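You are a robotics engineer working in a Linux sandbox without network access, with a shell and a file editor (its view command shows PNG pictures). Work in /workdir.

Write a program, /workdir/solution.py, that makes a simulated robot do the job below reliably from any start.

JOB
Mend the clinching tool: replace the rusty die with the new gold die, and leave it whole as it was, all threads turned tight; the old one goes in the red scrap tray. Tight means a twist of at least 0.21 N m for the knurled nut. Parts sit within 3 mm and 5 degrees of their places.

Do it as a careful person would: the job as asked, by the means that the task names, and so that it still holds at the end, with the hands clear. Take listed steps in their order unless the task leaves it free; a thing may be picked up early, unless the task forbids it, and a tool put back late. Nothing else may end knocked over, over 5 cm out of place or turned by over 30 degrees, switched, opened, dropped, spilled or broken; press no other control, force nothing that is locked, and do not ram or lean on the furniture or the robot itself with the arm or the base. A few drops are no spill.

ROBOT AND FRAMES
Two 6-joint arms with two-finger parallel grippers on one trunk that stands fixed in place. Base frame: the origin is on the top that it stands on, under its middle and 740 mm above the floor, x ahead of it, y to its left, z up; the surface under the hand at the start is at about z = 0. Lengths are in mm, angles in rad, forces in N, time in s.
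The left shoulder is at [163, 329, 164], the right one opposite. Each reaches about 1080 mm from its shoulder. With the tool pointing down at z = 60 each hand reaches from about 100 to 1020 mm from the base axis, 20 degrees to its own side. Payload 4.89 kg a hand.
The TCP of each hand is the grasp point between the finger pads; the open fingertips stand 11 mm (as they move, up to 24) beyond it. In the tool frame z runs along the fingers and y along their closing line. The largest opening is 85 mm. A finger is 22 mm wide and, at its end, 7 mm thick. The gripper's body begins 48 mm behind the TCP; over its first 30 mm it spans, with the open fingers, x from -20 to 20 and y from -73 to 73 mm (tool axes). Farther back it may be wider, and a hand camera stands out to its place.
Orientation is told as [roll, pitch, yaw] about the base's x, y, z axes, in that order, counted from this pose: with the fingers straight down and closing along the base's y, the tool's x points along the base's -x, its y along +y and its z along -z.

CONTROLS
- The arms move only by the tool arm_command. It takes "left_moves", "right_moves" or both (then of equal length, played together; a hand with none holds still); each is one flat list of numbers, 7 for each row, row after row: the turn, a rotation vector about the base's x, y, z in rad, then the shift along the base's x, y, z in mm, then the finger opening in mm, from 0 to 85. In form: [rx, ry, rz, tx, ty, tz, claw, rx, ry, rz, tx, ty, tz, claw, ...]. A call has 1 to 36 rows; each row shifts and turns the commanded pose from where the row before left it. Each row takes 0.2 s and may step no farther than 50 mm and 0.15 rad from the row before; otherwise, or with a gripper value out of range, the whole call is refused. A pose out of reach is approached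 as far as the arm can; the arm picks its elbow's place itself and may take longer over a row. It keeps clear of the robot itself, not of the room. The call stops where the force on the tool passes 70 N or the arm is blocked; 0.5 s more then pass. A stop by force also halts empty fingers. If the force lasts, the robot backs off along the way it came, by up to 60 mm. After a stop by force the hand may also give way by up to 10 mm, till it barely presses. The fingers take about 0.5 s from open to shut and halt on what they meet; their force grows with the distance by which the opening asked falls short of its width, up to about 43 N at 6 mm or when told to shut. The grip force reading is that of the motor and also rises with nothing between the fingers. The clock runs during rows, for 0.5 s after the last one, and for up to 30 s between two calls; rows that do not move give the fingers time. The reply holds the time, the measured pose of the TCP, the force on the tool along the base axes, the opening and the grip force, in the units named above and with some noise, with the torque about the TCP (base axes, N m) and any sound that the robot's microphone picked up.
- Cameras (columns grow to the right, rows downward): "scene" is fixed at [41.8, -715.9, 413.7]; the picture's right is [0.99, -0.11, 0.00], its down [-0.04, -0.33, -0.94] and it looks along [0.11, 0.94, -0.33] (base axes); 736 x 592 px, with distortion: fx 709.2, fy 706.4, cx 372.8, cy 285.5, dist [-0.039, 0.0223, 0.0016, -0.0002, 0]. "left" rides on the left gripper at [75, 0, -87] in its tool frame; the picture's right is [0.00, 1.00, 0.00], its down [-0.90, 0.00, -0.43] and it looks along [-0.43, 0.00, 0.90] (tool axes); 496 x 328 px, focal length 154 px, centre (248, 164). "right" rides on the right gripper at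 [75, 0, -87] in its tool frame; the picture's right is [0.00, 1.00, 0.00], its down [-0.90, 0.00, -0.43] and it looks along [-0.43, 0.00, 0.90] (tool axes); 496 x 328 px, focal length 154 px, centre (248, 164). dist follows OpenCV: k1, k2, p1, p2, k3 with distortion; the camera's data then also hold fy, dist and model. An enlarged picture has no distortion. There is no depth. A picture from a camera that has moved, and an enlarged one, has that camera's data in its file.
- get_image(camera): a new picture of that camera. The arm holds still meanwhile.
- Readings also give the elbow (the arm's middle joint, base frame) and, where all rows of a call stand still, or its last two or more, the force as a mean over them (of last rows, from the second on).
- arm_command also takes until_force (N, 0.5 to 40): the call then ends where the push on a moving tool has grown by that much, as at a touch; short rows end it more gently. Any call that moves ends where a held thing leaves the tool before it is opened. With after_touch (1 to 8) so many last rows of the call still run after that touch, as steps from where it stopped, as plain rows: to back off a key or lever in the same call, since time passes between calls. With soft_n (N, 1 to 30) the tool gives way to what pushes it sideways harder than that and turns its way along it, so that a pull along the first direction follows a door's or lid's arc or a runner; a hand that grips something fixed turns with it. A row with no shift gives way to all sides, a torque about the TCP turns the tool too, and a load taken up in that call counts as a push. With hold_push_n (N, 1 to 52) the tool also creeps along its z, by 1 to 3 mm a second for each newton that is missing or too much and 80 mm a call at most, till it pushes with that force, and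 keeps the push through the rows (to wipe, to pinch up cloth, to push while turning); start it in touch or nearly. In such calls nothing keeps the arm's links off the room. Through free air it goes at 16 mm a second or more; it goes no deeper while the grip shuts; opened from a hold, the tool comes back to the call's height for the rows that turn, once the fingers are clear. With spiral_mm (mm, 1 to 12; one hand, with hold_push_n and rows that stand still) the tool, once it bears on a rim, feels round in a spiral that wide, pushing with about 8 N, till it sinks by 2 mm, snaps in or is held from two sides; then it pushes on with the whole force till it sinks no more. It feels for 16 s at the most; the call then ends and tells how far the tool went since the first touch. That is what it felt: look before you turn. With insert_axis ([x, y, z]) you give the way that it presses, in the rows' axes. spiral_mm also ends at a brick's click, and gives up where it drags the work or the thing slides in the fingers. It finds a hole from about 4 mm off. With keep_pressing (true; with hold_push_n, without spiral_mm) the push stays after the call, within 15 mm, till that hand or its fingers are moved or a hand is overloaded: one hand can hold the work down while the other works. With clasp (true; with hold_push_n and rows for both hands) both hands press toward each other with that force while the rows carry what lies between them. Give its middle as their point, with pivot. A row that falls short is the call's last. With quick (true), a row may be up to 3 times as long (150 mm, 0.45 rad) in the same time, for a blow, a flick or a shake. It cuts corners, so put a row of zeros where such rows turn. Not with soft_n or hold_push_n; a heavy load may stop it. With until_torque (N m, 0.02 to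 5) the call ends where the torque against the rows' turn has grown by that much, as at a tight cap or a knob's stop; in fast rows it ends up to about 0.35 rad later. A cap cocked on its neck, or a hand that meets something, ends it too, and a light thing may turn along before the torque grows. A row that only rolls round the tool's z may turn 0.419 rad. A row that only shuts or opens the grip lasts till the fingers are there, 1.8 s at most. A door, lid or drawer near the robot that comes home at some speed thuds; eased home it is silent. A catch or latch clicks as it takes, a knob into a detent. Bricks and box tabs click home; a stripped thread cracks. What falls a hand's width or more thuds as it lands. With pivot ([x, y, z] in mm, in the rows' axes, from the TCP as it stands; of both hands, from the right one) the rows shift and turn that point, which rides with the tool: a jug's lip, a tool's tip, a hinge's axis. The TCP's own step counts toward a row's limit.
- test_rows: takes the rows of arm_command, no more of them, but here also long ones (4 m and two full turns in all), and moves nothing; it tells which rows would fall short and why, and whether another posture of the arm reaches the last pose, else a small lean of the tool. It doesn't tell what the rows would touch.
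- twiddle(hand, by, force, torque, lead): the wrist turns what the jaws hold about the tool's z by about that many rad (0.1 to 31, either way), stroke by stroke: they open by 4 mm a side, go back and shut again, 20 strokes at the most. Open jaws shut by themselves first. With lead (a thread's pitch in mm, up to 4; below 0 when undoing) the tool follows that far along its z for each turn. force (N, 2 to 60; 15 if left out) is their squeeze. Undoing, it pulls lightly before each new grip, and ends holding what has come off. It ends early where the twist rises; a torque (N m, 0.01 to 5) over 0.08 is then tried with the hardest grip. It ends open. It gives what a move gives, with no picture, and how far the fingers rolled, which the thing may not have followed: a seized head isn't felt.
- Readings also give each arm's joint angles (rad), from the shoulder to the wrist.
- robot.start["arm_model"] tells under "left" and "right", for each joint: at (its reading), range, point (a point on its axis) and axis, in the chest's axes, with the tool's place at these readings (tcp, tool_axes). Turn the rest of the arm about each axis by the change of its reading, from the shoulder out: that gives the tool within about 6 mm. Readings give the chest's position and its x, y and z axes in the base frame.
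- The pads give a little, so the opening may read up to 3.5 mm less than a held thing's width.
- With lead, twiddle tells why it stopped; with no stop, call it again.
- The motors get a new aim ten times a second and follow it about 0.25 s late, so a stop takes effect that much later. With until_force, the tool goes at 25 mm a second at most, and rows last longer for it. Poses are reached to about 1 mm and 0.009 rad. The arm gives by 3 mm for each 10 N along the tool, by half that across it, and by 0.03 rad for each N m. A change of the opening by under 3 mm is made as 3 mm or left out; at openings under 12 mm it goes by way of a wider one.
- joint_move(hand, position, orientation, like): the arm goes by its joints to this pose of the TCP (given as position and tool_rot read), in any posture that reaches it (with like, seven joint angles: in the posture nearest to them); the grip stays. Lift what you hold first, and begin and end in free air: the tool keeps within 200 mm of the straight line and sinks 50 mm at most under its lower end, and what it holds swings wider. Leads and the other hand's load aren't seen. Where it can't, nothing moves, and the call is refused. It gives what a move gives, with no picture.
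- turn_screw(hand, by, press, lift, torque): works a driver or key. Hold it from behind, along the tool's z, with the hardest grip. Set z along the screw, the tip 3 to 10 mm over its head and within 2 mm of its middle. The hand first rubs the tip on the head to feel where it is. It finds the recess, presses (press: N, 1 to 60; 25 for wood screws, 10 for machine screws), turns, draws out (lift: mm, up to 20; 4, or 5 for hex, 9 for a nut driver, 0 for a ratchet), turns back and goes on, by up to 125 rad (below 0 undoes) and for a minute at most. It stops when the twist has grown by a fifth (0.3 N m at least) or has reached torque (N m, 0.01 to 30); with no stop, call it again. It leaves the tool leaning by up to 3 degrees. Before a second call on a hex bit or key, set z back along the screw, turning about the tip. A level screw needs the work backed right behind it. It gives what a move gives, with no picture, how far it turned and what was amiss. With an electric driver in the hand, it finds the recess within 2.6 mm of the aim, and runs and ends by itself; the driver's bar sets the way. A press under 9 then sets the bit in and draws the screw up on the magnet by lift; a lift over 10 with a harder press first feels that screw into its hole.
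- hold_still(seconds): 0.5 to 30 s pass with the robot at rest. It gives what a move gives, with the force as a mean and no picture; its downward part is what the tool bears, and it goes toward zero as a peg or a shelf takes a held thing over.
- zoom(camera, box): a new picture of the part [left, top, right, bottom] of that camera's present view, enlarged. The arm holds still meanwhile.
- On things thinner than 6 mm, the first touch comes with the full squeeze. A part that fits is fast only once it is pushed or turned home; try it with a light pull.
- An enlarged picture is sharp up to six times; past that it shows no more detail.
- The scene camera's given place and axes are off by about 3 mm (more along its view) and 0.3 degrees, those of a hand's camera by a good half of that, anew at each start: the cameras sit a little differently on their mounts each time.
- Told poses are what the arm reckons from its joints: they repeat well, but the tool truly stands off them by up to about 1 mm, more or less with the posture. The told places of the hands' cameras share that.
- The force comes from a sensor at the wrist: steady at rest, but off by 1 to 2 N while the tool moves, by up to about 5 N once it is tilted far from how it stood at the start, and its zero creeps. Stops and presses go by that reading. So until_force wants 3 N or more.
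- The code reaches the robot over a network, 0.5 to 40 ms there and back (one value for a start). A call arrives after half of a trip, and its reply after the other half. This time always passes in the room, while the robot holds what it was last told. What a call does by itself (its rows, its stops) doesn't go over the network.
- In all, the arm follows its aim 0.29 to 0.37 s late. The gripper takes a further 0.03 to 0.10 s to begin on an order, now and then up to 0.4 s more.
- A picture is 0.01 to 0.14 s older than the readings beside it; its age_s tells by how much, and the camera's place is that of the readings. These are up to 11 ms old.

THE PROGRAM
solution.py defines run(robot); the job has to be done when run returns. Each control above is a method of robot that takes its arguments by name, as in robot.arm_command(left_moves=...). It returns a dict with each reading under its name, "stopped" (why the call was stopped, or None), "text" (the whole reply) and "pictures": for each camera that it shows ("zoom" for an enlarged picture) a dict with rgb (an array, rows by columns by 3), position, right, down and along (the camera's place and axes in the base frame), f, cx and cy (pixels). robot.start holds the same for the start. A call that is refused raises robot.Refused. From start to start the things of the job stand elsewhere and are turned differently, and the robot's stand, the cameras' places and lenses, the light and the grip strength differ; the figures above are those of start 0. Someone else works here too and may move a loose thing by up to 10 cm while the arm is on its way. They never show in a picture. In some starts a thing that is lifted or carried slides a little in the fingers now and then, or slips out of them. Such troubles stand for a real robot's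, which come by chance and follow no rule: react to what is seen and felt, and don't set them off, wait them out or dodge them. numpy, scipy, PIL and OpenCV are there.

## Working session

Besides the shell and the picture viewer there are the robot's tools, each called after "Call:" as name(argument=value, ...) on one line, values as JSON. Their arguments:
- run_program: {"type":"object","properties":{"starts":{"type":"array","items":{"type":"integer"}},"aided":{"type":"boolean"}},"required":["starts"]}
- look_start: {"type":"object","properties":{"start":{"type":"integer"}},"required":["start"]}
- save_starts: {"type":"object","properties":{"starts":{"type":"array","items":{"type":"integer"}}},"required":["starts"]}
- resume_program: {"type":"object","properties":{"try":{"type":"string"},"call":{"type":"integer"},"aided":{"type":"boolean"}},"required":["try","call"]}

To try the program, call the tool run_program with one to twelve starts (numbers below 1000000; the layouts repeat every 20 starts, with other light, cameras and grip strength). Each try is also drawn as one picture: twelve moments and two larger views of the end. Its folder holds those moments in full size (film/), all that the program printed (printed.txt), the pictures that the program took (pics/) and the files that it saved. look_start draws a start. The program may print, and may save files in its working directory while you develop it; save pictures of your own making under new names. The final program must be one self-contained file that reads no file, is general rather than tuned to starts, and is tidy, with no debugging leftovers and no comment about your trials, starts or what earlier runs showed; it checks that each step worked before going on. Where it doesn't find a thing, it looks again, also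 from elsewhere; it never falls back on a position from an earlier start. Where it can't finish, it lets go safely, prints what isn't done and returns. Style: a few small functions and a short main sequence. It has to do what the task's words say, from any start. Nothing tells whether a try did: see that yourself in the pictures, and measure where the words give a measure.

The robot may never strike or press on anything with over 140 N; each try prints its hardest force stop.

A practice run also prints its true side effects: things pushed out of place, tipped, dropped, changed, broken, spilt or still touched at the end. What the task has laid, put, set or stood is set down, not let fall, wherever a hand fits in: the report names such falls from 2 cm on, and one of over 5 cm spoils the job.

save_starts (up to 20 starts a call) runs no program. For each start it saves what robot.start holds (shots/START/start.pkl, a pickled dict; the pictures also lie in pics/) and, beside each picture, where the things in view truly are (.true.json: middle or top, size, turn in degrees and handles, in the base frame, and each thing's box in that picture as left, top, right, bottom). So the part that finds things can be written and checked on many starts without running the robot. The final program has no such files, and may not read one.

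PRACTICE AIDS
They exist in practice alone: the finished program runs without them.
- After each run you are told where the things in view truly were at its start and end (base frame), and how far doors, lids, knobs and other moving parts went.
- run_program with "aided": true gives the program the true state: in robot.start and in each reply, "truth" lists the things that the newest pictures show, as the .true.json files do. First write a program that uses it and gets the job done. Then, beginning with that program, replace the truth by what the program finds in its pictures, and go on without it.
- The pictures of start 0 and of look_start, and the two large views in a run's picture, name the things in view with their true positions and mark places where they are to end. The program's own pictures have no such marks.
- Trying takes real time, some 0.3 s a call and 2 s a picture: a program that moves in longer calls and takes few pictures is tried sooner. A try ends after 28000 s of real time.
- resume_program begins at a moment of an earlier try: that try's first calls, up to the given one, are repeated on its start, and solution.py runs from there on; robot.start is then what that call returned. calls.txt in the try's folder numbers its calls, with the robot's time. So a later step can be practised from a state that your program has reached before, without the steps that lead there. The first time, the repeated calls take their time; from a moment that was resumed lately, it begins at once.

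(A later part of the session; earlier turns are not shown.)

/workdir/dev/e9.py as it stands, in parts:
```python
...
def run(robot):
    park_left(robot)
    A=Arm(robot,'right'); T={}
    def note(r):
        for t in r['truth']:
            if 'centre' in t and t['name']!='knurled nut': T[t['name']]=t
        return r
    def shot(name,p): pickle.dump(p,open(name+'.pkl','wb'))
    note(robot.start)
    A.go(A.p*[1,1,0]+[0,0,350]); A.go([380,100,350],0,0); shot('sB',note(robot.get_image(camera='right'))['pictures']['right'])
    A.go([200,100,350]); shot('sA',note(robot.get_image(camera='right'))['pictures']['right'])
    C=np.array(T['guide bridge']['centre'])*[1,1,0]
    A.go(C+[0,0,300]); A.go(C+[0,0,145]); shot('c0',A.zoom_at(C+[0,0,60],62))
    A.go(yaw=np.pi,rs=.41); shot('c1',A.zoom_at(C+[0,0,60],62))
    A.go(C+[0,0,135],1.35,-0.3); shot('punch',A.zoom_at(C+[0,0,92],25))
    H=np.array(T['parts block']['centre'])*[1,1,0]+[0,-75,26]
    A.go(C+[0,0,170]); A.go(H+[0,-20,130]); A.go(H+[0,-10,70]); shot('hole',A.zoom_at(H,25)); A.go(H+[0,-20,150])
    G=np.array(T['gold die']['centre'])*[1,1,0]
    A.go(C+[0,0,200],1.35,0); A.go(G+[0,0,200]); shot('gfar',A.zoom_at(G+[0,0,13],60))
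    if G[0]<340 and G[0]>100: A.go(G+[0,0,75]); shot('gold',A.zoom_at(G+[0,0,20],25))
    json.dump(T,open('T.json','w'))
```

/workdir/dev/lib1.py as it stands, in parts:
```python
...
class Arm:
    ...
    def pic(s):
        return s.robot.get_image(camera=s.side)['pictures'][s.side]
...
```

View /workdir/pics/m.png

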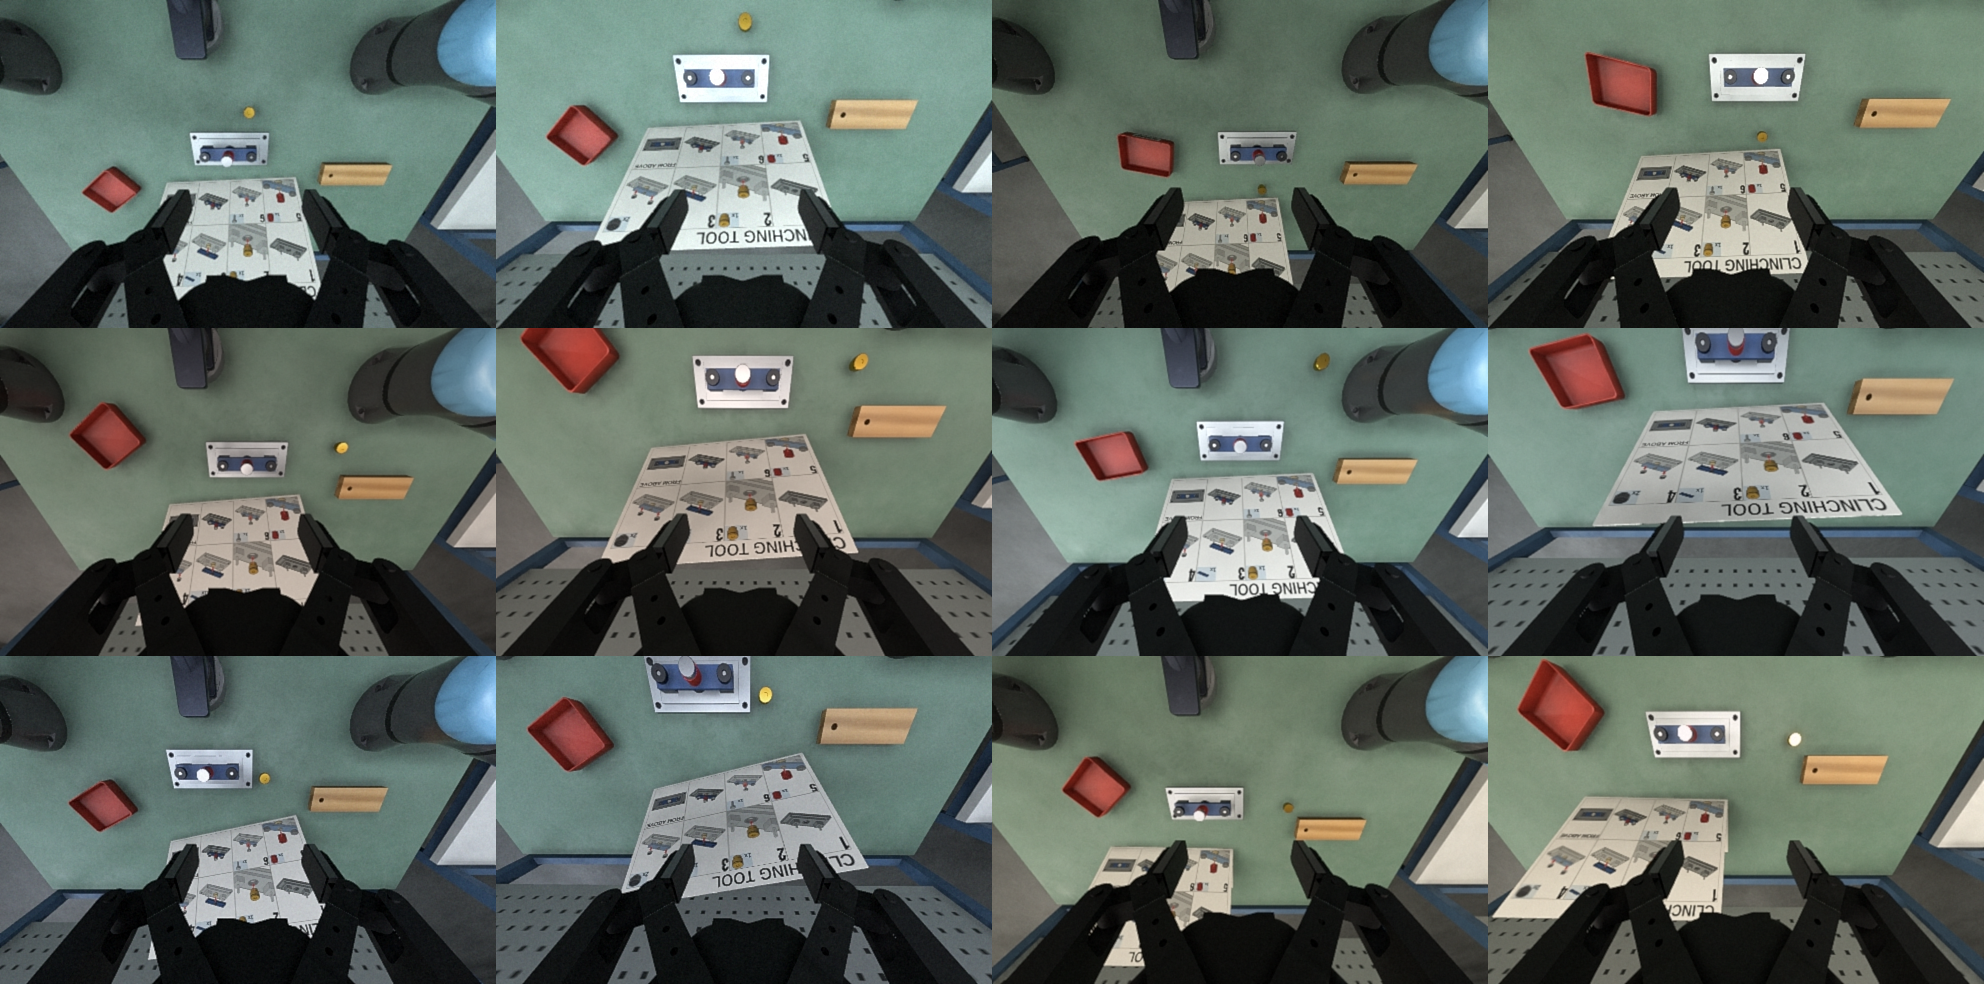

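View /workdir/pics/m2.png

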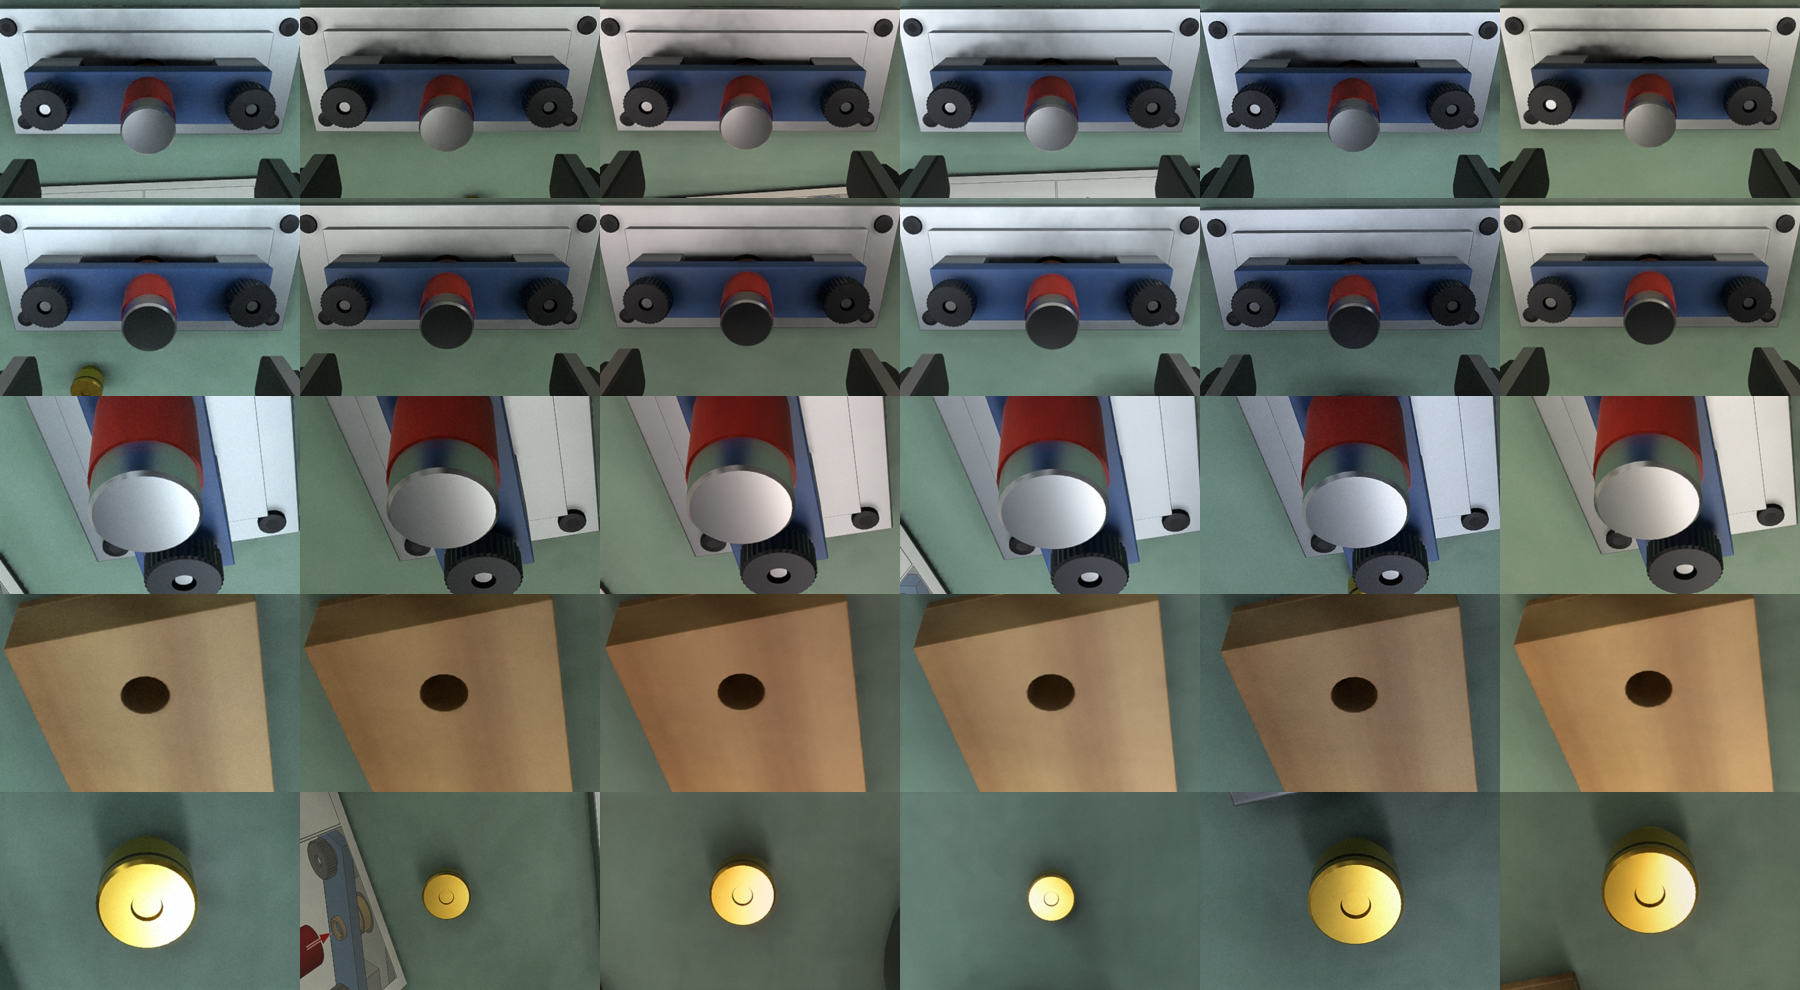

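```bash
cd /workdir; cat > dev/vis.py <<'E'
import cv2
import numpy as np
from scipy.optimize import minimize
from scipy.spatial.transform import Rotation

X, Y, Z = np.eye(3)


def frame(at=(0, 0, 0), yaw=0.0, lean=0.0):
    """A pose as a 4 x 4 matrix: leaned about y, then turned about z."""
    pose = np.eye(4)
    pose[:3, :3] = Rotation.from_euler("yz", [lean, yaw]).as_matrix()
    pose[:3, 3] = at
    return pose


def apply(pose, points):
    return np.asarray(points) @ pose[:3, :3].T + pose[:3, 3]


def project(pic, points):
    """Pixel columns and rows of points of the base frame."""
    ray = np.asarray(points) - pic["position"]
    depth = np.maximum(ray @ pic["along"], 1e-3)
    return np.stack([pic["cx"] + pic["f"] * (ray @ pic["right"]) / depth,
                     pic["cy"] + pic["f"] * (ray @ pic["down"]) / depth], -1)


def sample(image, pixels):
    return cv2.remap(image, (pixels - 0.5).astype(np.float32), None, cv2.INTER_LINEAR)


class Tube:
    """An upright cylinder with a bore and a chamfered top."""

    def __init__(self, radius, foot, top, bore=0.0, chamfer=0.0, x=0.0, y=0.0):
        self.radius, self.foot, self.top, self.bore, self.chamfer = radius, foot, top, bore, chamfer
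        self.axis = np.array([x, y, 0.0])

    def contains(self, p):
        r = np.linalg.norm((p - self.axis)[..., :2], axis=-1)
        rim = np.minimum(self.radius, self.radius - self.chamfer + self.top - p[..., 2])
        return (r < rim - 0.1) & (r >= self.bore * 1.02) & (p[..., 2] > self.foot + 0.1) & (p[..., 2] < self.top - 0.1)

    def lines(self, eye):
        rings = {(self.radius, self.foot), (self.radius, self.top - self.chamfer), (self.radius - self.chamfer, self.top)}
        rings |= {(self.bore, self.foot), (self.bore, self.top)} if self.bore else set()
        for r, z in rings:
            a = np.linspace(0, 2 * np.pi, int(3 * r) + 9)
            yield self.axis + np.c_[r * np.cos(a), r * np.sin(a), np.full(len(a), z)]
        x, y, _ = eye - self.axis
        if np.hypot(x, y) > self.radius:
            for a in np.arctan2(y, x) + np.array([1, -1]) * np.arccos(self.radius / np.hypot(x, y)):
                side = self.axis + self.radius * np.array([np.cos(a), np.sin(a), 0])
                yield np.linspace(side + self.foot * Z, side + self.top * Z, int(self.top - self.foot) // 2 + 2)


class Box:
    def __init__(self, length, width, foot, top):
        self.half, self.middle = np.array([length, width, top - foot]) / 2, (top + foot) / 2 * Z

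    def contains(self, p):
        return (np.abs(p - self.middle) < self.half - 0.1).all(-1)

    def lines(self, eye):
        for k in range(3):
            for signs in ([1, 1, 1], [1, 1, -1], [1, -1, 1], [1, -1, -1]):
                end = self.half * np.roll(signs, k)
                yield self.middle + np.linspace(end, end - 2 * end[k] * np.eye(3)[k], int(self.half[k] / 2) + 2)


def outline(shape, eye):
    """Points on the edges of a shape that show from the eye, and the edges' directions."""
    lines = [line for solid in shape for line in solid.lines(eye)]
    points = np.vstack([(line[1:] + line[:-1]) / 2 for line in lines])
    ways = np.vstack([np.diff(line, axis=0) for line in lines])
    rays = (eye - points) / np.linalg.norm(eye - points, axis=1, keepdims=True)
    path = points + np.geomspace(0.4, 120, 24)[:, None, None] * rays
    shown = ~np.any([solid.contains(path).any(0) for solid in shape], 0)
    return points[shown], ways[shown]


def edge_match(pic, shape, pose, blur):
    """A function that rates poses near the given one by how well the outline lies on the picture's edges."""
    points, ways = outline(shape, apply(np.linalg.inv(pose), pic["position"]))
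    along = project(pic, apply(pose, points + 0.1 * ways)) - project(pic, apply(pose, points))
    along = (along / np.linalg.norm(along, axis=1, keepdims=True)).astype(np.float32)
    sigma = max(1.0, blur * pic["f"] / np.linalg.norm(pose[:3, 3] - pic["position"]))
    image = cv2.GaussianBlur(np.log(pic["rgb"].astype(np.float32) + 20), (0, 0), sigma)
    du, dv = (cv2.Sobel(image, -1, *order, scale=sigma / 8) for order in ((1, 0), (0, 1)))

    def rate(poses):
        pixels = project(pic, points @ poses[:, :3, :3].transpose(0, 2, 1) + poses[:, None, :3, 3])
        u, v = sample(du, pixels), sample(dv, pixels)
        across = np.linalg.norm(u * along[:, 1:] - v * along[:, :1], axis=-1)
        lengthwise = np.linalg.norm(u * along[:, :1] + v * along[:, 1:], axis=-1)
        return (np.maximum(across - lengthwise, 0) / (across + 0.06)).mean(1)
    return rate


def fit(pic, shape, pose, shifts, turns=(), pivot=None):
    """The best pose within plus or minus each of the shifts and turns, and its rating from 0 to 1."""
    pivot = pose[:3, 3] if pivot is None else pivot
    size = np.linalg.norm(apply(pose, outline(shape, 1e3 * Z)[0]) - pivot, axis=1).mean()
    spans = np.array([np.linalg.norm(s) for s in shifts] + [np.linalg.norm(t) * size for t in turns])

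    def poses(steps):
        share = np.clip(steps / spans, -1, 1)
        spin = Rotation.from_rotvec(share[:, len(shifts):] @ np.reshape(turns, (-1, 3))).as_matrix()
        out = np.tile(pose, (len(steps), 1, 1))
        out[:, :3, :3] = spin @ pose[:3, :3]
        out[:, :3, 3] = spin @ (pose[:3, 3] - pivot) + pivot + share[:, :len(shifts)] @ np.array(shifts)
        return out

    random = np.random.default_rng(0)
    steps = random.uniform(-1, 1, (2500, len(spans))) * spans
    best = np.zeros((1, len(spans)))
    for blur, spread in ((1.0, 1.2), (0.6, 0.7), (0.35, 0.4), (0.2, 0.2), (0.15, 0)):
        rate = edge_match(pic, shape, poses(best[:1])[0], blur)
        steps = np.vstack([best, steps])
        best = steps[np.argsort(-rate(poses(steps)))[:25]]
        steps = np.repeat(best, 30, 0) + random.normal(0, spread, (750, len(spans)))
    found = minimize(lambda s: -rate(poses(s[None]))[0], best[0], method="Nelder-Mead", options=dict(
        xatol=0.01, initial_simplex=best[0] + 0.3 * np.eye(len(spans) + 1, len(spans))))
    return poses(found.x[None])[0], -found.fun
E
cat > dev/shapes.py <<'E'
from vis import *
DIE=[Tube(10,0,8),Tube(14,8,26,chamfer=1),Tube(4.5,24,26)]
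DIE=[Tube(10,0,8),Tube(14,8,26,4.5,1),Tube(4.6,8,24)]
NUT=[Tube(8,0,5,4.6),Tube(14,5,17,4.6,1)]
SLEEVE=[Tube(15,0,30,9.5)]
PUNCH=[Tube(3,0,6),Tube(6,6,43.5),Tube(14,43.5,55.5,chamfer=1)]
BRIDGE=[Box(150,36,0,12),Tube(8.5,12,17,6.5)]
def draw(pic,shape,pose,im=None,k=2):
    if im is None: im=cv2.resize(pic['rgb'],None,fx=k,fy=k,interpolation=cv2.INTER_CUBIC)
    pts,_=outline(shape,apply(np.linalg.inv(pose),pic['position']))
    for u,v in project(pic,apply(pose,pts)): cv2.circle(im,(int(round((u*k-.5)*16)),int(round((v*k-.5)*16))),20,(0,255,0),-1,cv2.LINE_AA,4)
    return im
import json,glob,pickle
from PIL import Image
def load(run,n):
    f=glob.glob(f'/workdir/runs/{run}*/pics/{n:03d}_*.json' if isinstance(run,str) else f'/workdir/runs/{run:03d}_*/pics/{n:03d}_*.json'); f=[x for x in f if 'true' not in x][0]
    p={k:(np.array(v) if isinstance(v,list) else v) for k,v in json.load(open(f)).items()}; p['rgb']=np.array(Image.open(f[:-5]+'.png').convert('RGB')); return p
def grid(ims,cols,out='/workdir/pics/m.png'):
    h=max(i.shape[0] for i in ims); w=max(i.shape[1] for i in ims); W=np.zeros(((len(ims)+cols-1)//cols*h,cols*w,3),np.uint8)
    for i,im in enumerate(ims): W[i//cols*h:i//cols*h+im.shape[0],i%cols*w:i%cols*w+im.shape[1]]=im
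    Image.fromarray(W).save(out)
np.set_printoptions(precision=2,suppress=True,linewidth=200)
E
cat > dev/t1.py <<'E'
from shapes import *
import time
WHOLE=[Box(150,36,44,56),Tube(14,61,73,4.6,1,x=60),Tube(14,61,73,4.6,1,x=-60),Tube(15,56,86),Tube(14,86,98,chamfer=1)]
ims=[]
for d in sorted(glob.glob('/workdir/runs/012_*')):
    T=json.load(open(d+'/T.json')); C=np.array(T['guide bridge']['centre'])*[1,1,0]; out=[]
    for n in ('c0','c1'):
        p=pickle.load(open(f'{d}/{n}.pkl','rb')); t=time.time()
        P,s=fit(p,WHOLE,frame(C+[3,-2,0],np.pi/2),[8*X,8*Y,4*Z],[.06*Z])
        out.append(P[:3,3]-C); print(d[-2:],n,P[:3,3]-C,round(np.degrees(np.arctan2(P[1,0],P[0,0])),2),round(s,2),round(time.time()-t,2),end=' | ')
        if d.endswith('22'): ims.append(draw(p,WHOLE,P))
    print('mean',np.mean(out,0))
grid(ims,2)
E
cd dev; python3 t1.py
```

```text
22 c0 [ 0.29 -1.07  3.79] 90.04 0.59 0.55 | 22 c1 [1.14 0.6  4.  ] 90.1 0.58 0.46 | mean [ 0.72 -0.23  3.9 ]
26 c0 [-1.13 -1.74  1.92] 90.06 0.6 0.44 | 26 c1 [0.15 2.04 1.75] 90.3 0.6 0.4 | mean [-0.49  0.15  1.84]
29 c0 [ 1.26 -2.3  -2.49] 89.75 0.6 0.39 | 29 c1 [-0.7   1.9  -2.74] 89.83 0.6 0.45 | mean [ 0.28 -0.2  -2.62]
30 c0 [ 0.41  1.32 -0.49] 90.03 0.6 0.41 | 30 c1 [-1.04 -0.42  0.32] 90.08 0.61 0.42 | mean [-0.32  0.45 -0.09]
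33 c0 [ 3.51  1.67 -3.74] 89.93 0.59 0.46 | 33 c1 [-2.65 -2.23 -3.  ] 90.4 0.6 0.45 | mean [ 0.43 -0.28 -3.37]
34 c0 [ 0.93  0.25 -3.71] 89.71 0.6 0.51 | 34 c1 [ 0.01  0.94 -4.  ] 90.0 0.6 0.4 | mean [ 0.47  0.59 -3.86]
```

View /workdir/pics/m.png

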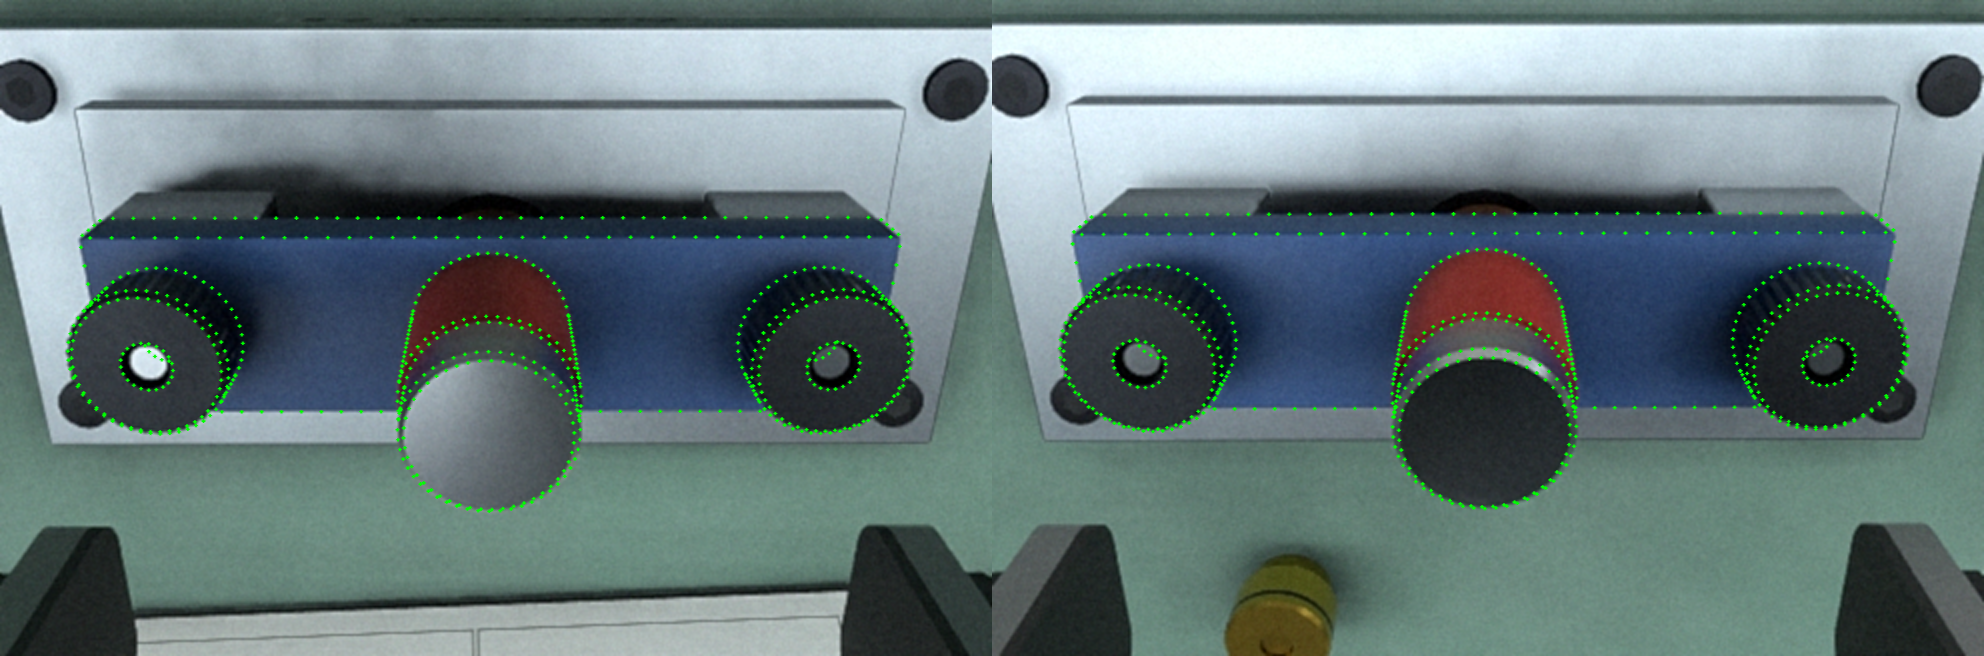

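```bash
cd /workdir/dev; cat > t2.py <<'E'
from shapes import *
WHOLE=[Box(150,36,44,56),Tube(14,61,73,4.6,1,x=60),Tube(14,61,73,4.6,1,x=-60),Tube(15,56,86),Tube(14,86,98,chamfer=1)]
def axes(p): return np.c_[p['right'],p['down'],p['along']]
def corr(p,d): q=dict(p); q['position']=p['position']+axes(p)@d; return q
cal={}
for d in sorted(glob.glob('/workdir/runs/012_*')):
    T=json.load(open(d+'/T.json')); C=np.array(T['guide bridge']['centre'])*[1,1,0]
    ps=[pickle.load(open(f'{d}/{n}.pkl','rb')) for n in ('c0','c1')]
    at=[fit(p,WHOLE,frame(C,np.pi/2),[8*X,8*Y,8*Z],[.06*Z])[0][:3,3] for p in ps]
    mid=np.mean(at,0)*[1,1,0]; dl=np.mean([axes(p).T@(mid-a) for p,a in zip(ps,at)],0); cal[d]=dl
    L=lambda n: corr(pickle.load(open(f'{d}/{n}.pkl','rb')),dl)
    P,s=fit(L('punch'),WHOLE,frame(C,np.pi/2),[5*X,5*Y,5*Z]); o=f'{d[-2:]} delta {dl} mid {mid-C} | lean {P[:3,3]-C} {s:.2f}'
    G=np.array(T['gold die']['centre'])*[1,1,0]
    P,s=fit(L('gfar'),DIE,frame(G),[8*X,8*Y]); o+=f' | gfar {P[:2,3]-G[:2]} {s:.2f}'
    if glob.glob(d+'/gold.pkl'):
        P,s=fit(L('gold'),DIE,frame(G),[8*X,8*Y,5*Z]); o+=f' | gold {P[:3,3]-G} {s:.2f}'
    H=np.array(T['parts block']['centre'])*[1,1,0]+[0,-75,0]
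    o+=' hole '+str([round(fit(L('hole'),[Tube(r,25.9,26)],frame(H),[6*X,6*Y])[1],2) for r in (6.5,7,7.5)])
    print(o)
pickle.dump(cal,open('cal.pkl','wb'))
def dims(name,mk,x0,items):
    x=np.array(x0,float)
    for it in range(2):
        poses=[fit(p,mk(*x),P,mv)[0] for p,P,mv in items]
        for k in range(len(x)):
            c=x[k]+np.arange(-1.2,1.21,.1); sc=[]
            for v in c:
                y=x.copy(); y[k]=v; sh=mk(*y)
                sc.append(np.mean([edge_match(p,sh,P,.15)(P[None])[0] for (p,_,_),P in zip(items,poses)]))
            x[k]=c[np.argmax(np.convolve(sc,[1,2,1],'same'))]
    print(name,x,max(sc)); return [draw(p,mk(*x),P,k=1) for (p,_,_),P in zip(items,poses)]
ims=[]
# start 0, right camera
p=load(10,150); P,s=fit(load(10,148),[Box(150,36,44,56),Tube(8.5,56,61,6.5)],frame([180,200,0],np.pi/2),[8*X,8*Y,8*Z],[.06*Z]); d0=axes(p).T@([180,200,0]-P[:3,3]); print(d0,s)
S=lambda r,n: corr(load(r,n),d0); xy=[3*X,3*Y]
ims+=dims('bush',lambda r,b,h,c:[Box(150,36,44,56),Tube(r,56,h,b,c)],[8.5,6.5,61,1.3],[(S(10,150),frame([180,200,0],np.pi/2),xy)])
ims+=dims('nut',lambda r,b,f,c:[Tube(8,0,f,b),Tube(r,f,17,b,c)],[14,4.6,5,1.3],[(S(10,122),frame([286,271,0]),xy),(S(10,124),frame([286,271,0]),xy),(S(9,44),frame([180,260,56]),xy)])
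ims+=dims('die',lambda b,c,h:[Tube(10,0,8),Tube(14,8,26,b,c),Tube(b+.1,8,h)],[4.5,1.3,24],[(S(10,192),frame([86,44,0]),xy),(S(10,167),frame([180,200,14]),xy)])
ims+=dims('sleeve',lambda r,b,h:[Tube(r,0,h,b)],[15,9.5,30],[(S(9,17),frame([180,200,56]),xy)])
ims+=dims('punch',lambda a,b,h,h2,c:[Tube(a,0,h),Tube(b,h,h2),Tube(14,h2,55.5,chamfer=c)],[3,6,6,43.5,1.3],[(S(9,17),frame([180,200,97.5]),[3*X,3*Y,3*Z])])
ims+=dims('stud',lambda r,h,c:[Tube(r,44,h,chamfer=c)],[4,72,1.3],[(S(10,185),frame([180,260,0]),xy)])
grid(ims,3)
E
python3 t2.py
```

```text
22 delta [ 0.84 -1.31  3.83] mid [ 0.73 -0.25  0.  ] | lean [ 0.49 -0.34  0.27] 0.35 | gfar [0.87 0.93] 0.63 | gold [ 0.35  0.33 -0.12] 0.65 hole [np.float64(0.5), np.float64(0.8), np.float64(0.82)]
26 delta [ 1.92 -0.21  1.77] mid [-0.43  0.13  0.  ] | lean [-0.37  0.05  0.12] 0.35 | gfar [-0.62  0.18] 0.68 hole [np.float64(0.49), np.float64(0.8), np.float64(0.81)]
29 delta [ 2.09  0.22 -2.8 ] mid [ 0.26 -0.2  -0.  ] | lean [ 0.12 -0.38 -0.05] 0.35 | gfar [ 1.54 -0.06] 0.66 | gold [ 1.11 -0.4   0.31] 0.65 hole [np.float64(0.51), np.float64(0.8), np.float64(0.82)]
30 delta [-0.88 -0.64 -0.34] mid [-0.29  0.46 -0.  ] | lean [-0.21  0.06  0.28] 0.36 | gfar [-0.34  0.64] 0.67 hole [np.float64(0.52), np.float64(0.81), np.float64(0.81)]
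33 delta [-1.96 -1.34 -4.31] mid [ 0.43 -0.28 -0.  ] | lean [ 0.4  -0.67  0.27] 0.37 | gfar [0.16 1.78] 0.64 | gold [ 0.05  0.18 -0.35] 0.64 hole [np.float64(0.51), np.float64(0.79), np.float64(0.82)]
34 delta [ 0.35  1.24 -3.52] mid [ 0.46  0.63 -0.  ] | lean [ 0.25  0.48 -0.04] 0.38 | gfar [-0.12  0.51] 0.64 | gold [ 0.15  0.2  -0.86] 0.64 hole [np.float64(0.54), np.float64(0.81), np.float64(0.82)]
[-0.67 -1.84 -0.07] 0.6460010409355164
bush [ 8.6  7.1 61.5  0.2] 0.48403528
nut [14.   4.4  6.   1. ] 0.5110369
die [ 4.5  0.9 23.2] 0.50373954
sleeve [15.   9.6 30. ] 0.60095984
punch [ 2.9  6.   5.7 43.5  1.1] 0.6012455
stud [ 4.  72.   1.1] 0.51223844
```

View /workdir/pics/m.png

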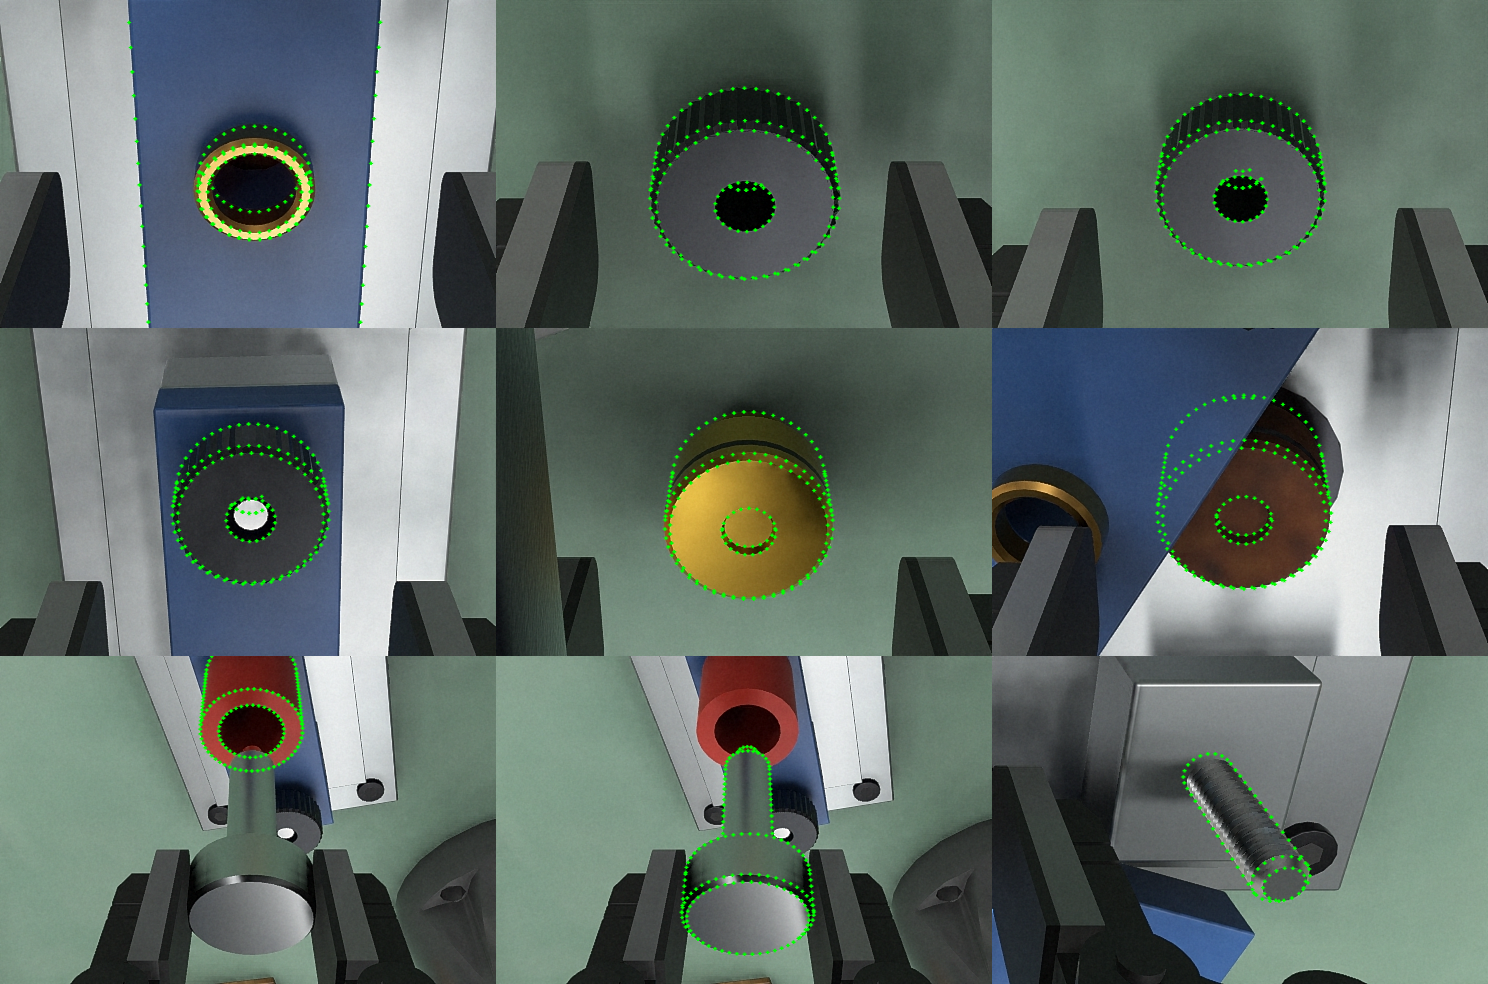

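```bash
cd /workdir/dev; cat > t3.py <<'E'
from shapes import *
def tones(rgb,ref=None):
    l=np.log(cv2.GaussianBlur(rgb,(0,0),0.7).astype(np.float32)+4)
    t=np.dstack([l[...,0]-l[...,1],l[...,2]-l[...,1],l[...,1]])
    if ref is None:
        top=t[:180].reshape(-1,3); ref=np.median(top[top[:,:2].max(1)<-0.02],0)
    return t-ref,ref
acc={}
for d in sorted(glob.glob('/workdir/runs/012_*')):
    T=json.load(open(d+'/T.json')); c=lambda n: np.array(T[n]['centre'])*[1,1,0]; C=c('guide bridge')
    for n in ('sA','sB'):
        p=pickle.load(open(f'{d}/{n}.pkl','rb')); t,ref=tones(p['rgb'])
        if n=='sA': print(d[-2:],ref,end='; ')
        pts={'table':[C+[-80,-100,0],C+[0,-135,0],C+[0,230,0],[450,450,0],[450,-450,0],[200,-450,0]],'blue':[C+[0,30,56],C+[0,-30,56]],'plate':[C+[-42,0,12],C+[0,100,12],C+[0,-100,12]],'nut':[C+[0,69,73],C+[0,-69,73]],'gold':[c('gold die')+[0,0,26]],'wood':[c('parts block')+[k,20,26] for k in (-25,0,25)],'tray':[c('red scrap tray')+[k,0,4] for k in (-20,0,20)],'paper':[c('leaflet')+[-75,k,35] for k in (-100,0,100)],'head':[C+[0,0,98]]}
        for k,v in pts.items():
            for u,w in project(p,np.array(v,float)).astype(int):
                if 0<=u<496 and 0<=w<186: acc.setdefault(k,[]).append(t[w,u])
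        acc.setdefault('finger',[]).extend([t[200,180],t[200,315],t[260,150],t[300,250]])
print()
for k,v in acc.items(): print(k,len(v),*np.percentile(v,[0,10,50,90,100],axis=0).T)
p=load(10,165); t,ref=tones(p['rgb'],tones(load(10,124)['rgb'])[1]); print('rust',t[180,255],'nut',t[268,50],'blue',t[120,200])
E
python3 t3.py
```

```text
22 [-0.24 -0.07  4.92]; 26 [-0.17 -0.15  4.69]; 29 [-0.11 -0.14  4.74]; Traceback (most recent call last):
  File "/workdir/dev/t3.py", line 14, in <module>
    pts={'table':[C+[-80,-100,0],C+[0,-135,0],C+[0,230,0],[450,450,0],[450,-450,0],[200,-450,0]],'blue':[C+[0,30,56],C+[0,-30,56]],'plate':[C+[-42,0,12],C+[0,100,12],C+[0,-100,12]],'nut':[C+[0,69,73],C+[0,-69,73]],'gold':[c('gold die')+[0,0,26]],'wood':[c('parts block')+[k,20,26] for k in (-25,0,25)],'tray':[c('red scrap tray')+[k,0,4] for k in (-20,0,20)],'paper':[c('leaflet')+[-75,k,35] for k in (-100,0,100)],'head':[C+[0,0,98]]}
                                                                                                                                                                                                                                                                                                                      ~^^^^^^^^^^^^^^^^^^
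  File "/workdir/dev/t3.py", line 10, in <lambda>
    T=json.load(open(d+'/T.json')); c=lambda n: np.array(T[n]['centre'])*[1,1,0]; C=c('guide bridge')
                                                         ~^^^
KeyError: 'red scrap tray'
```

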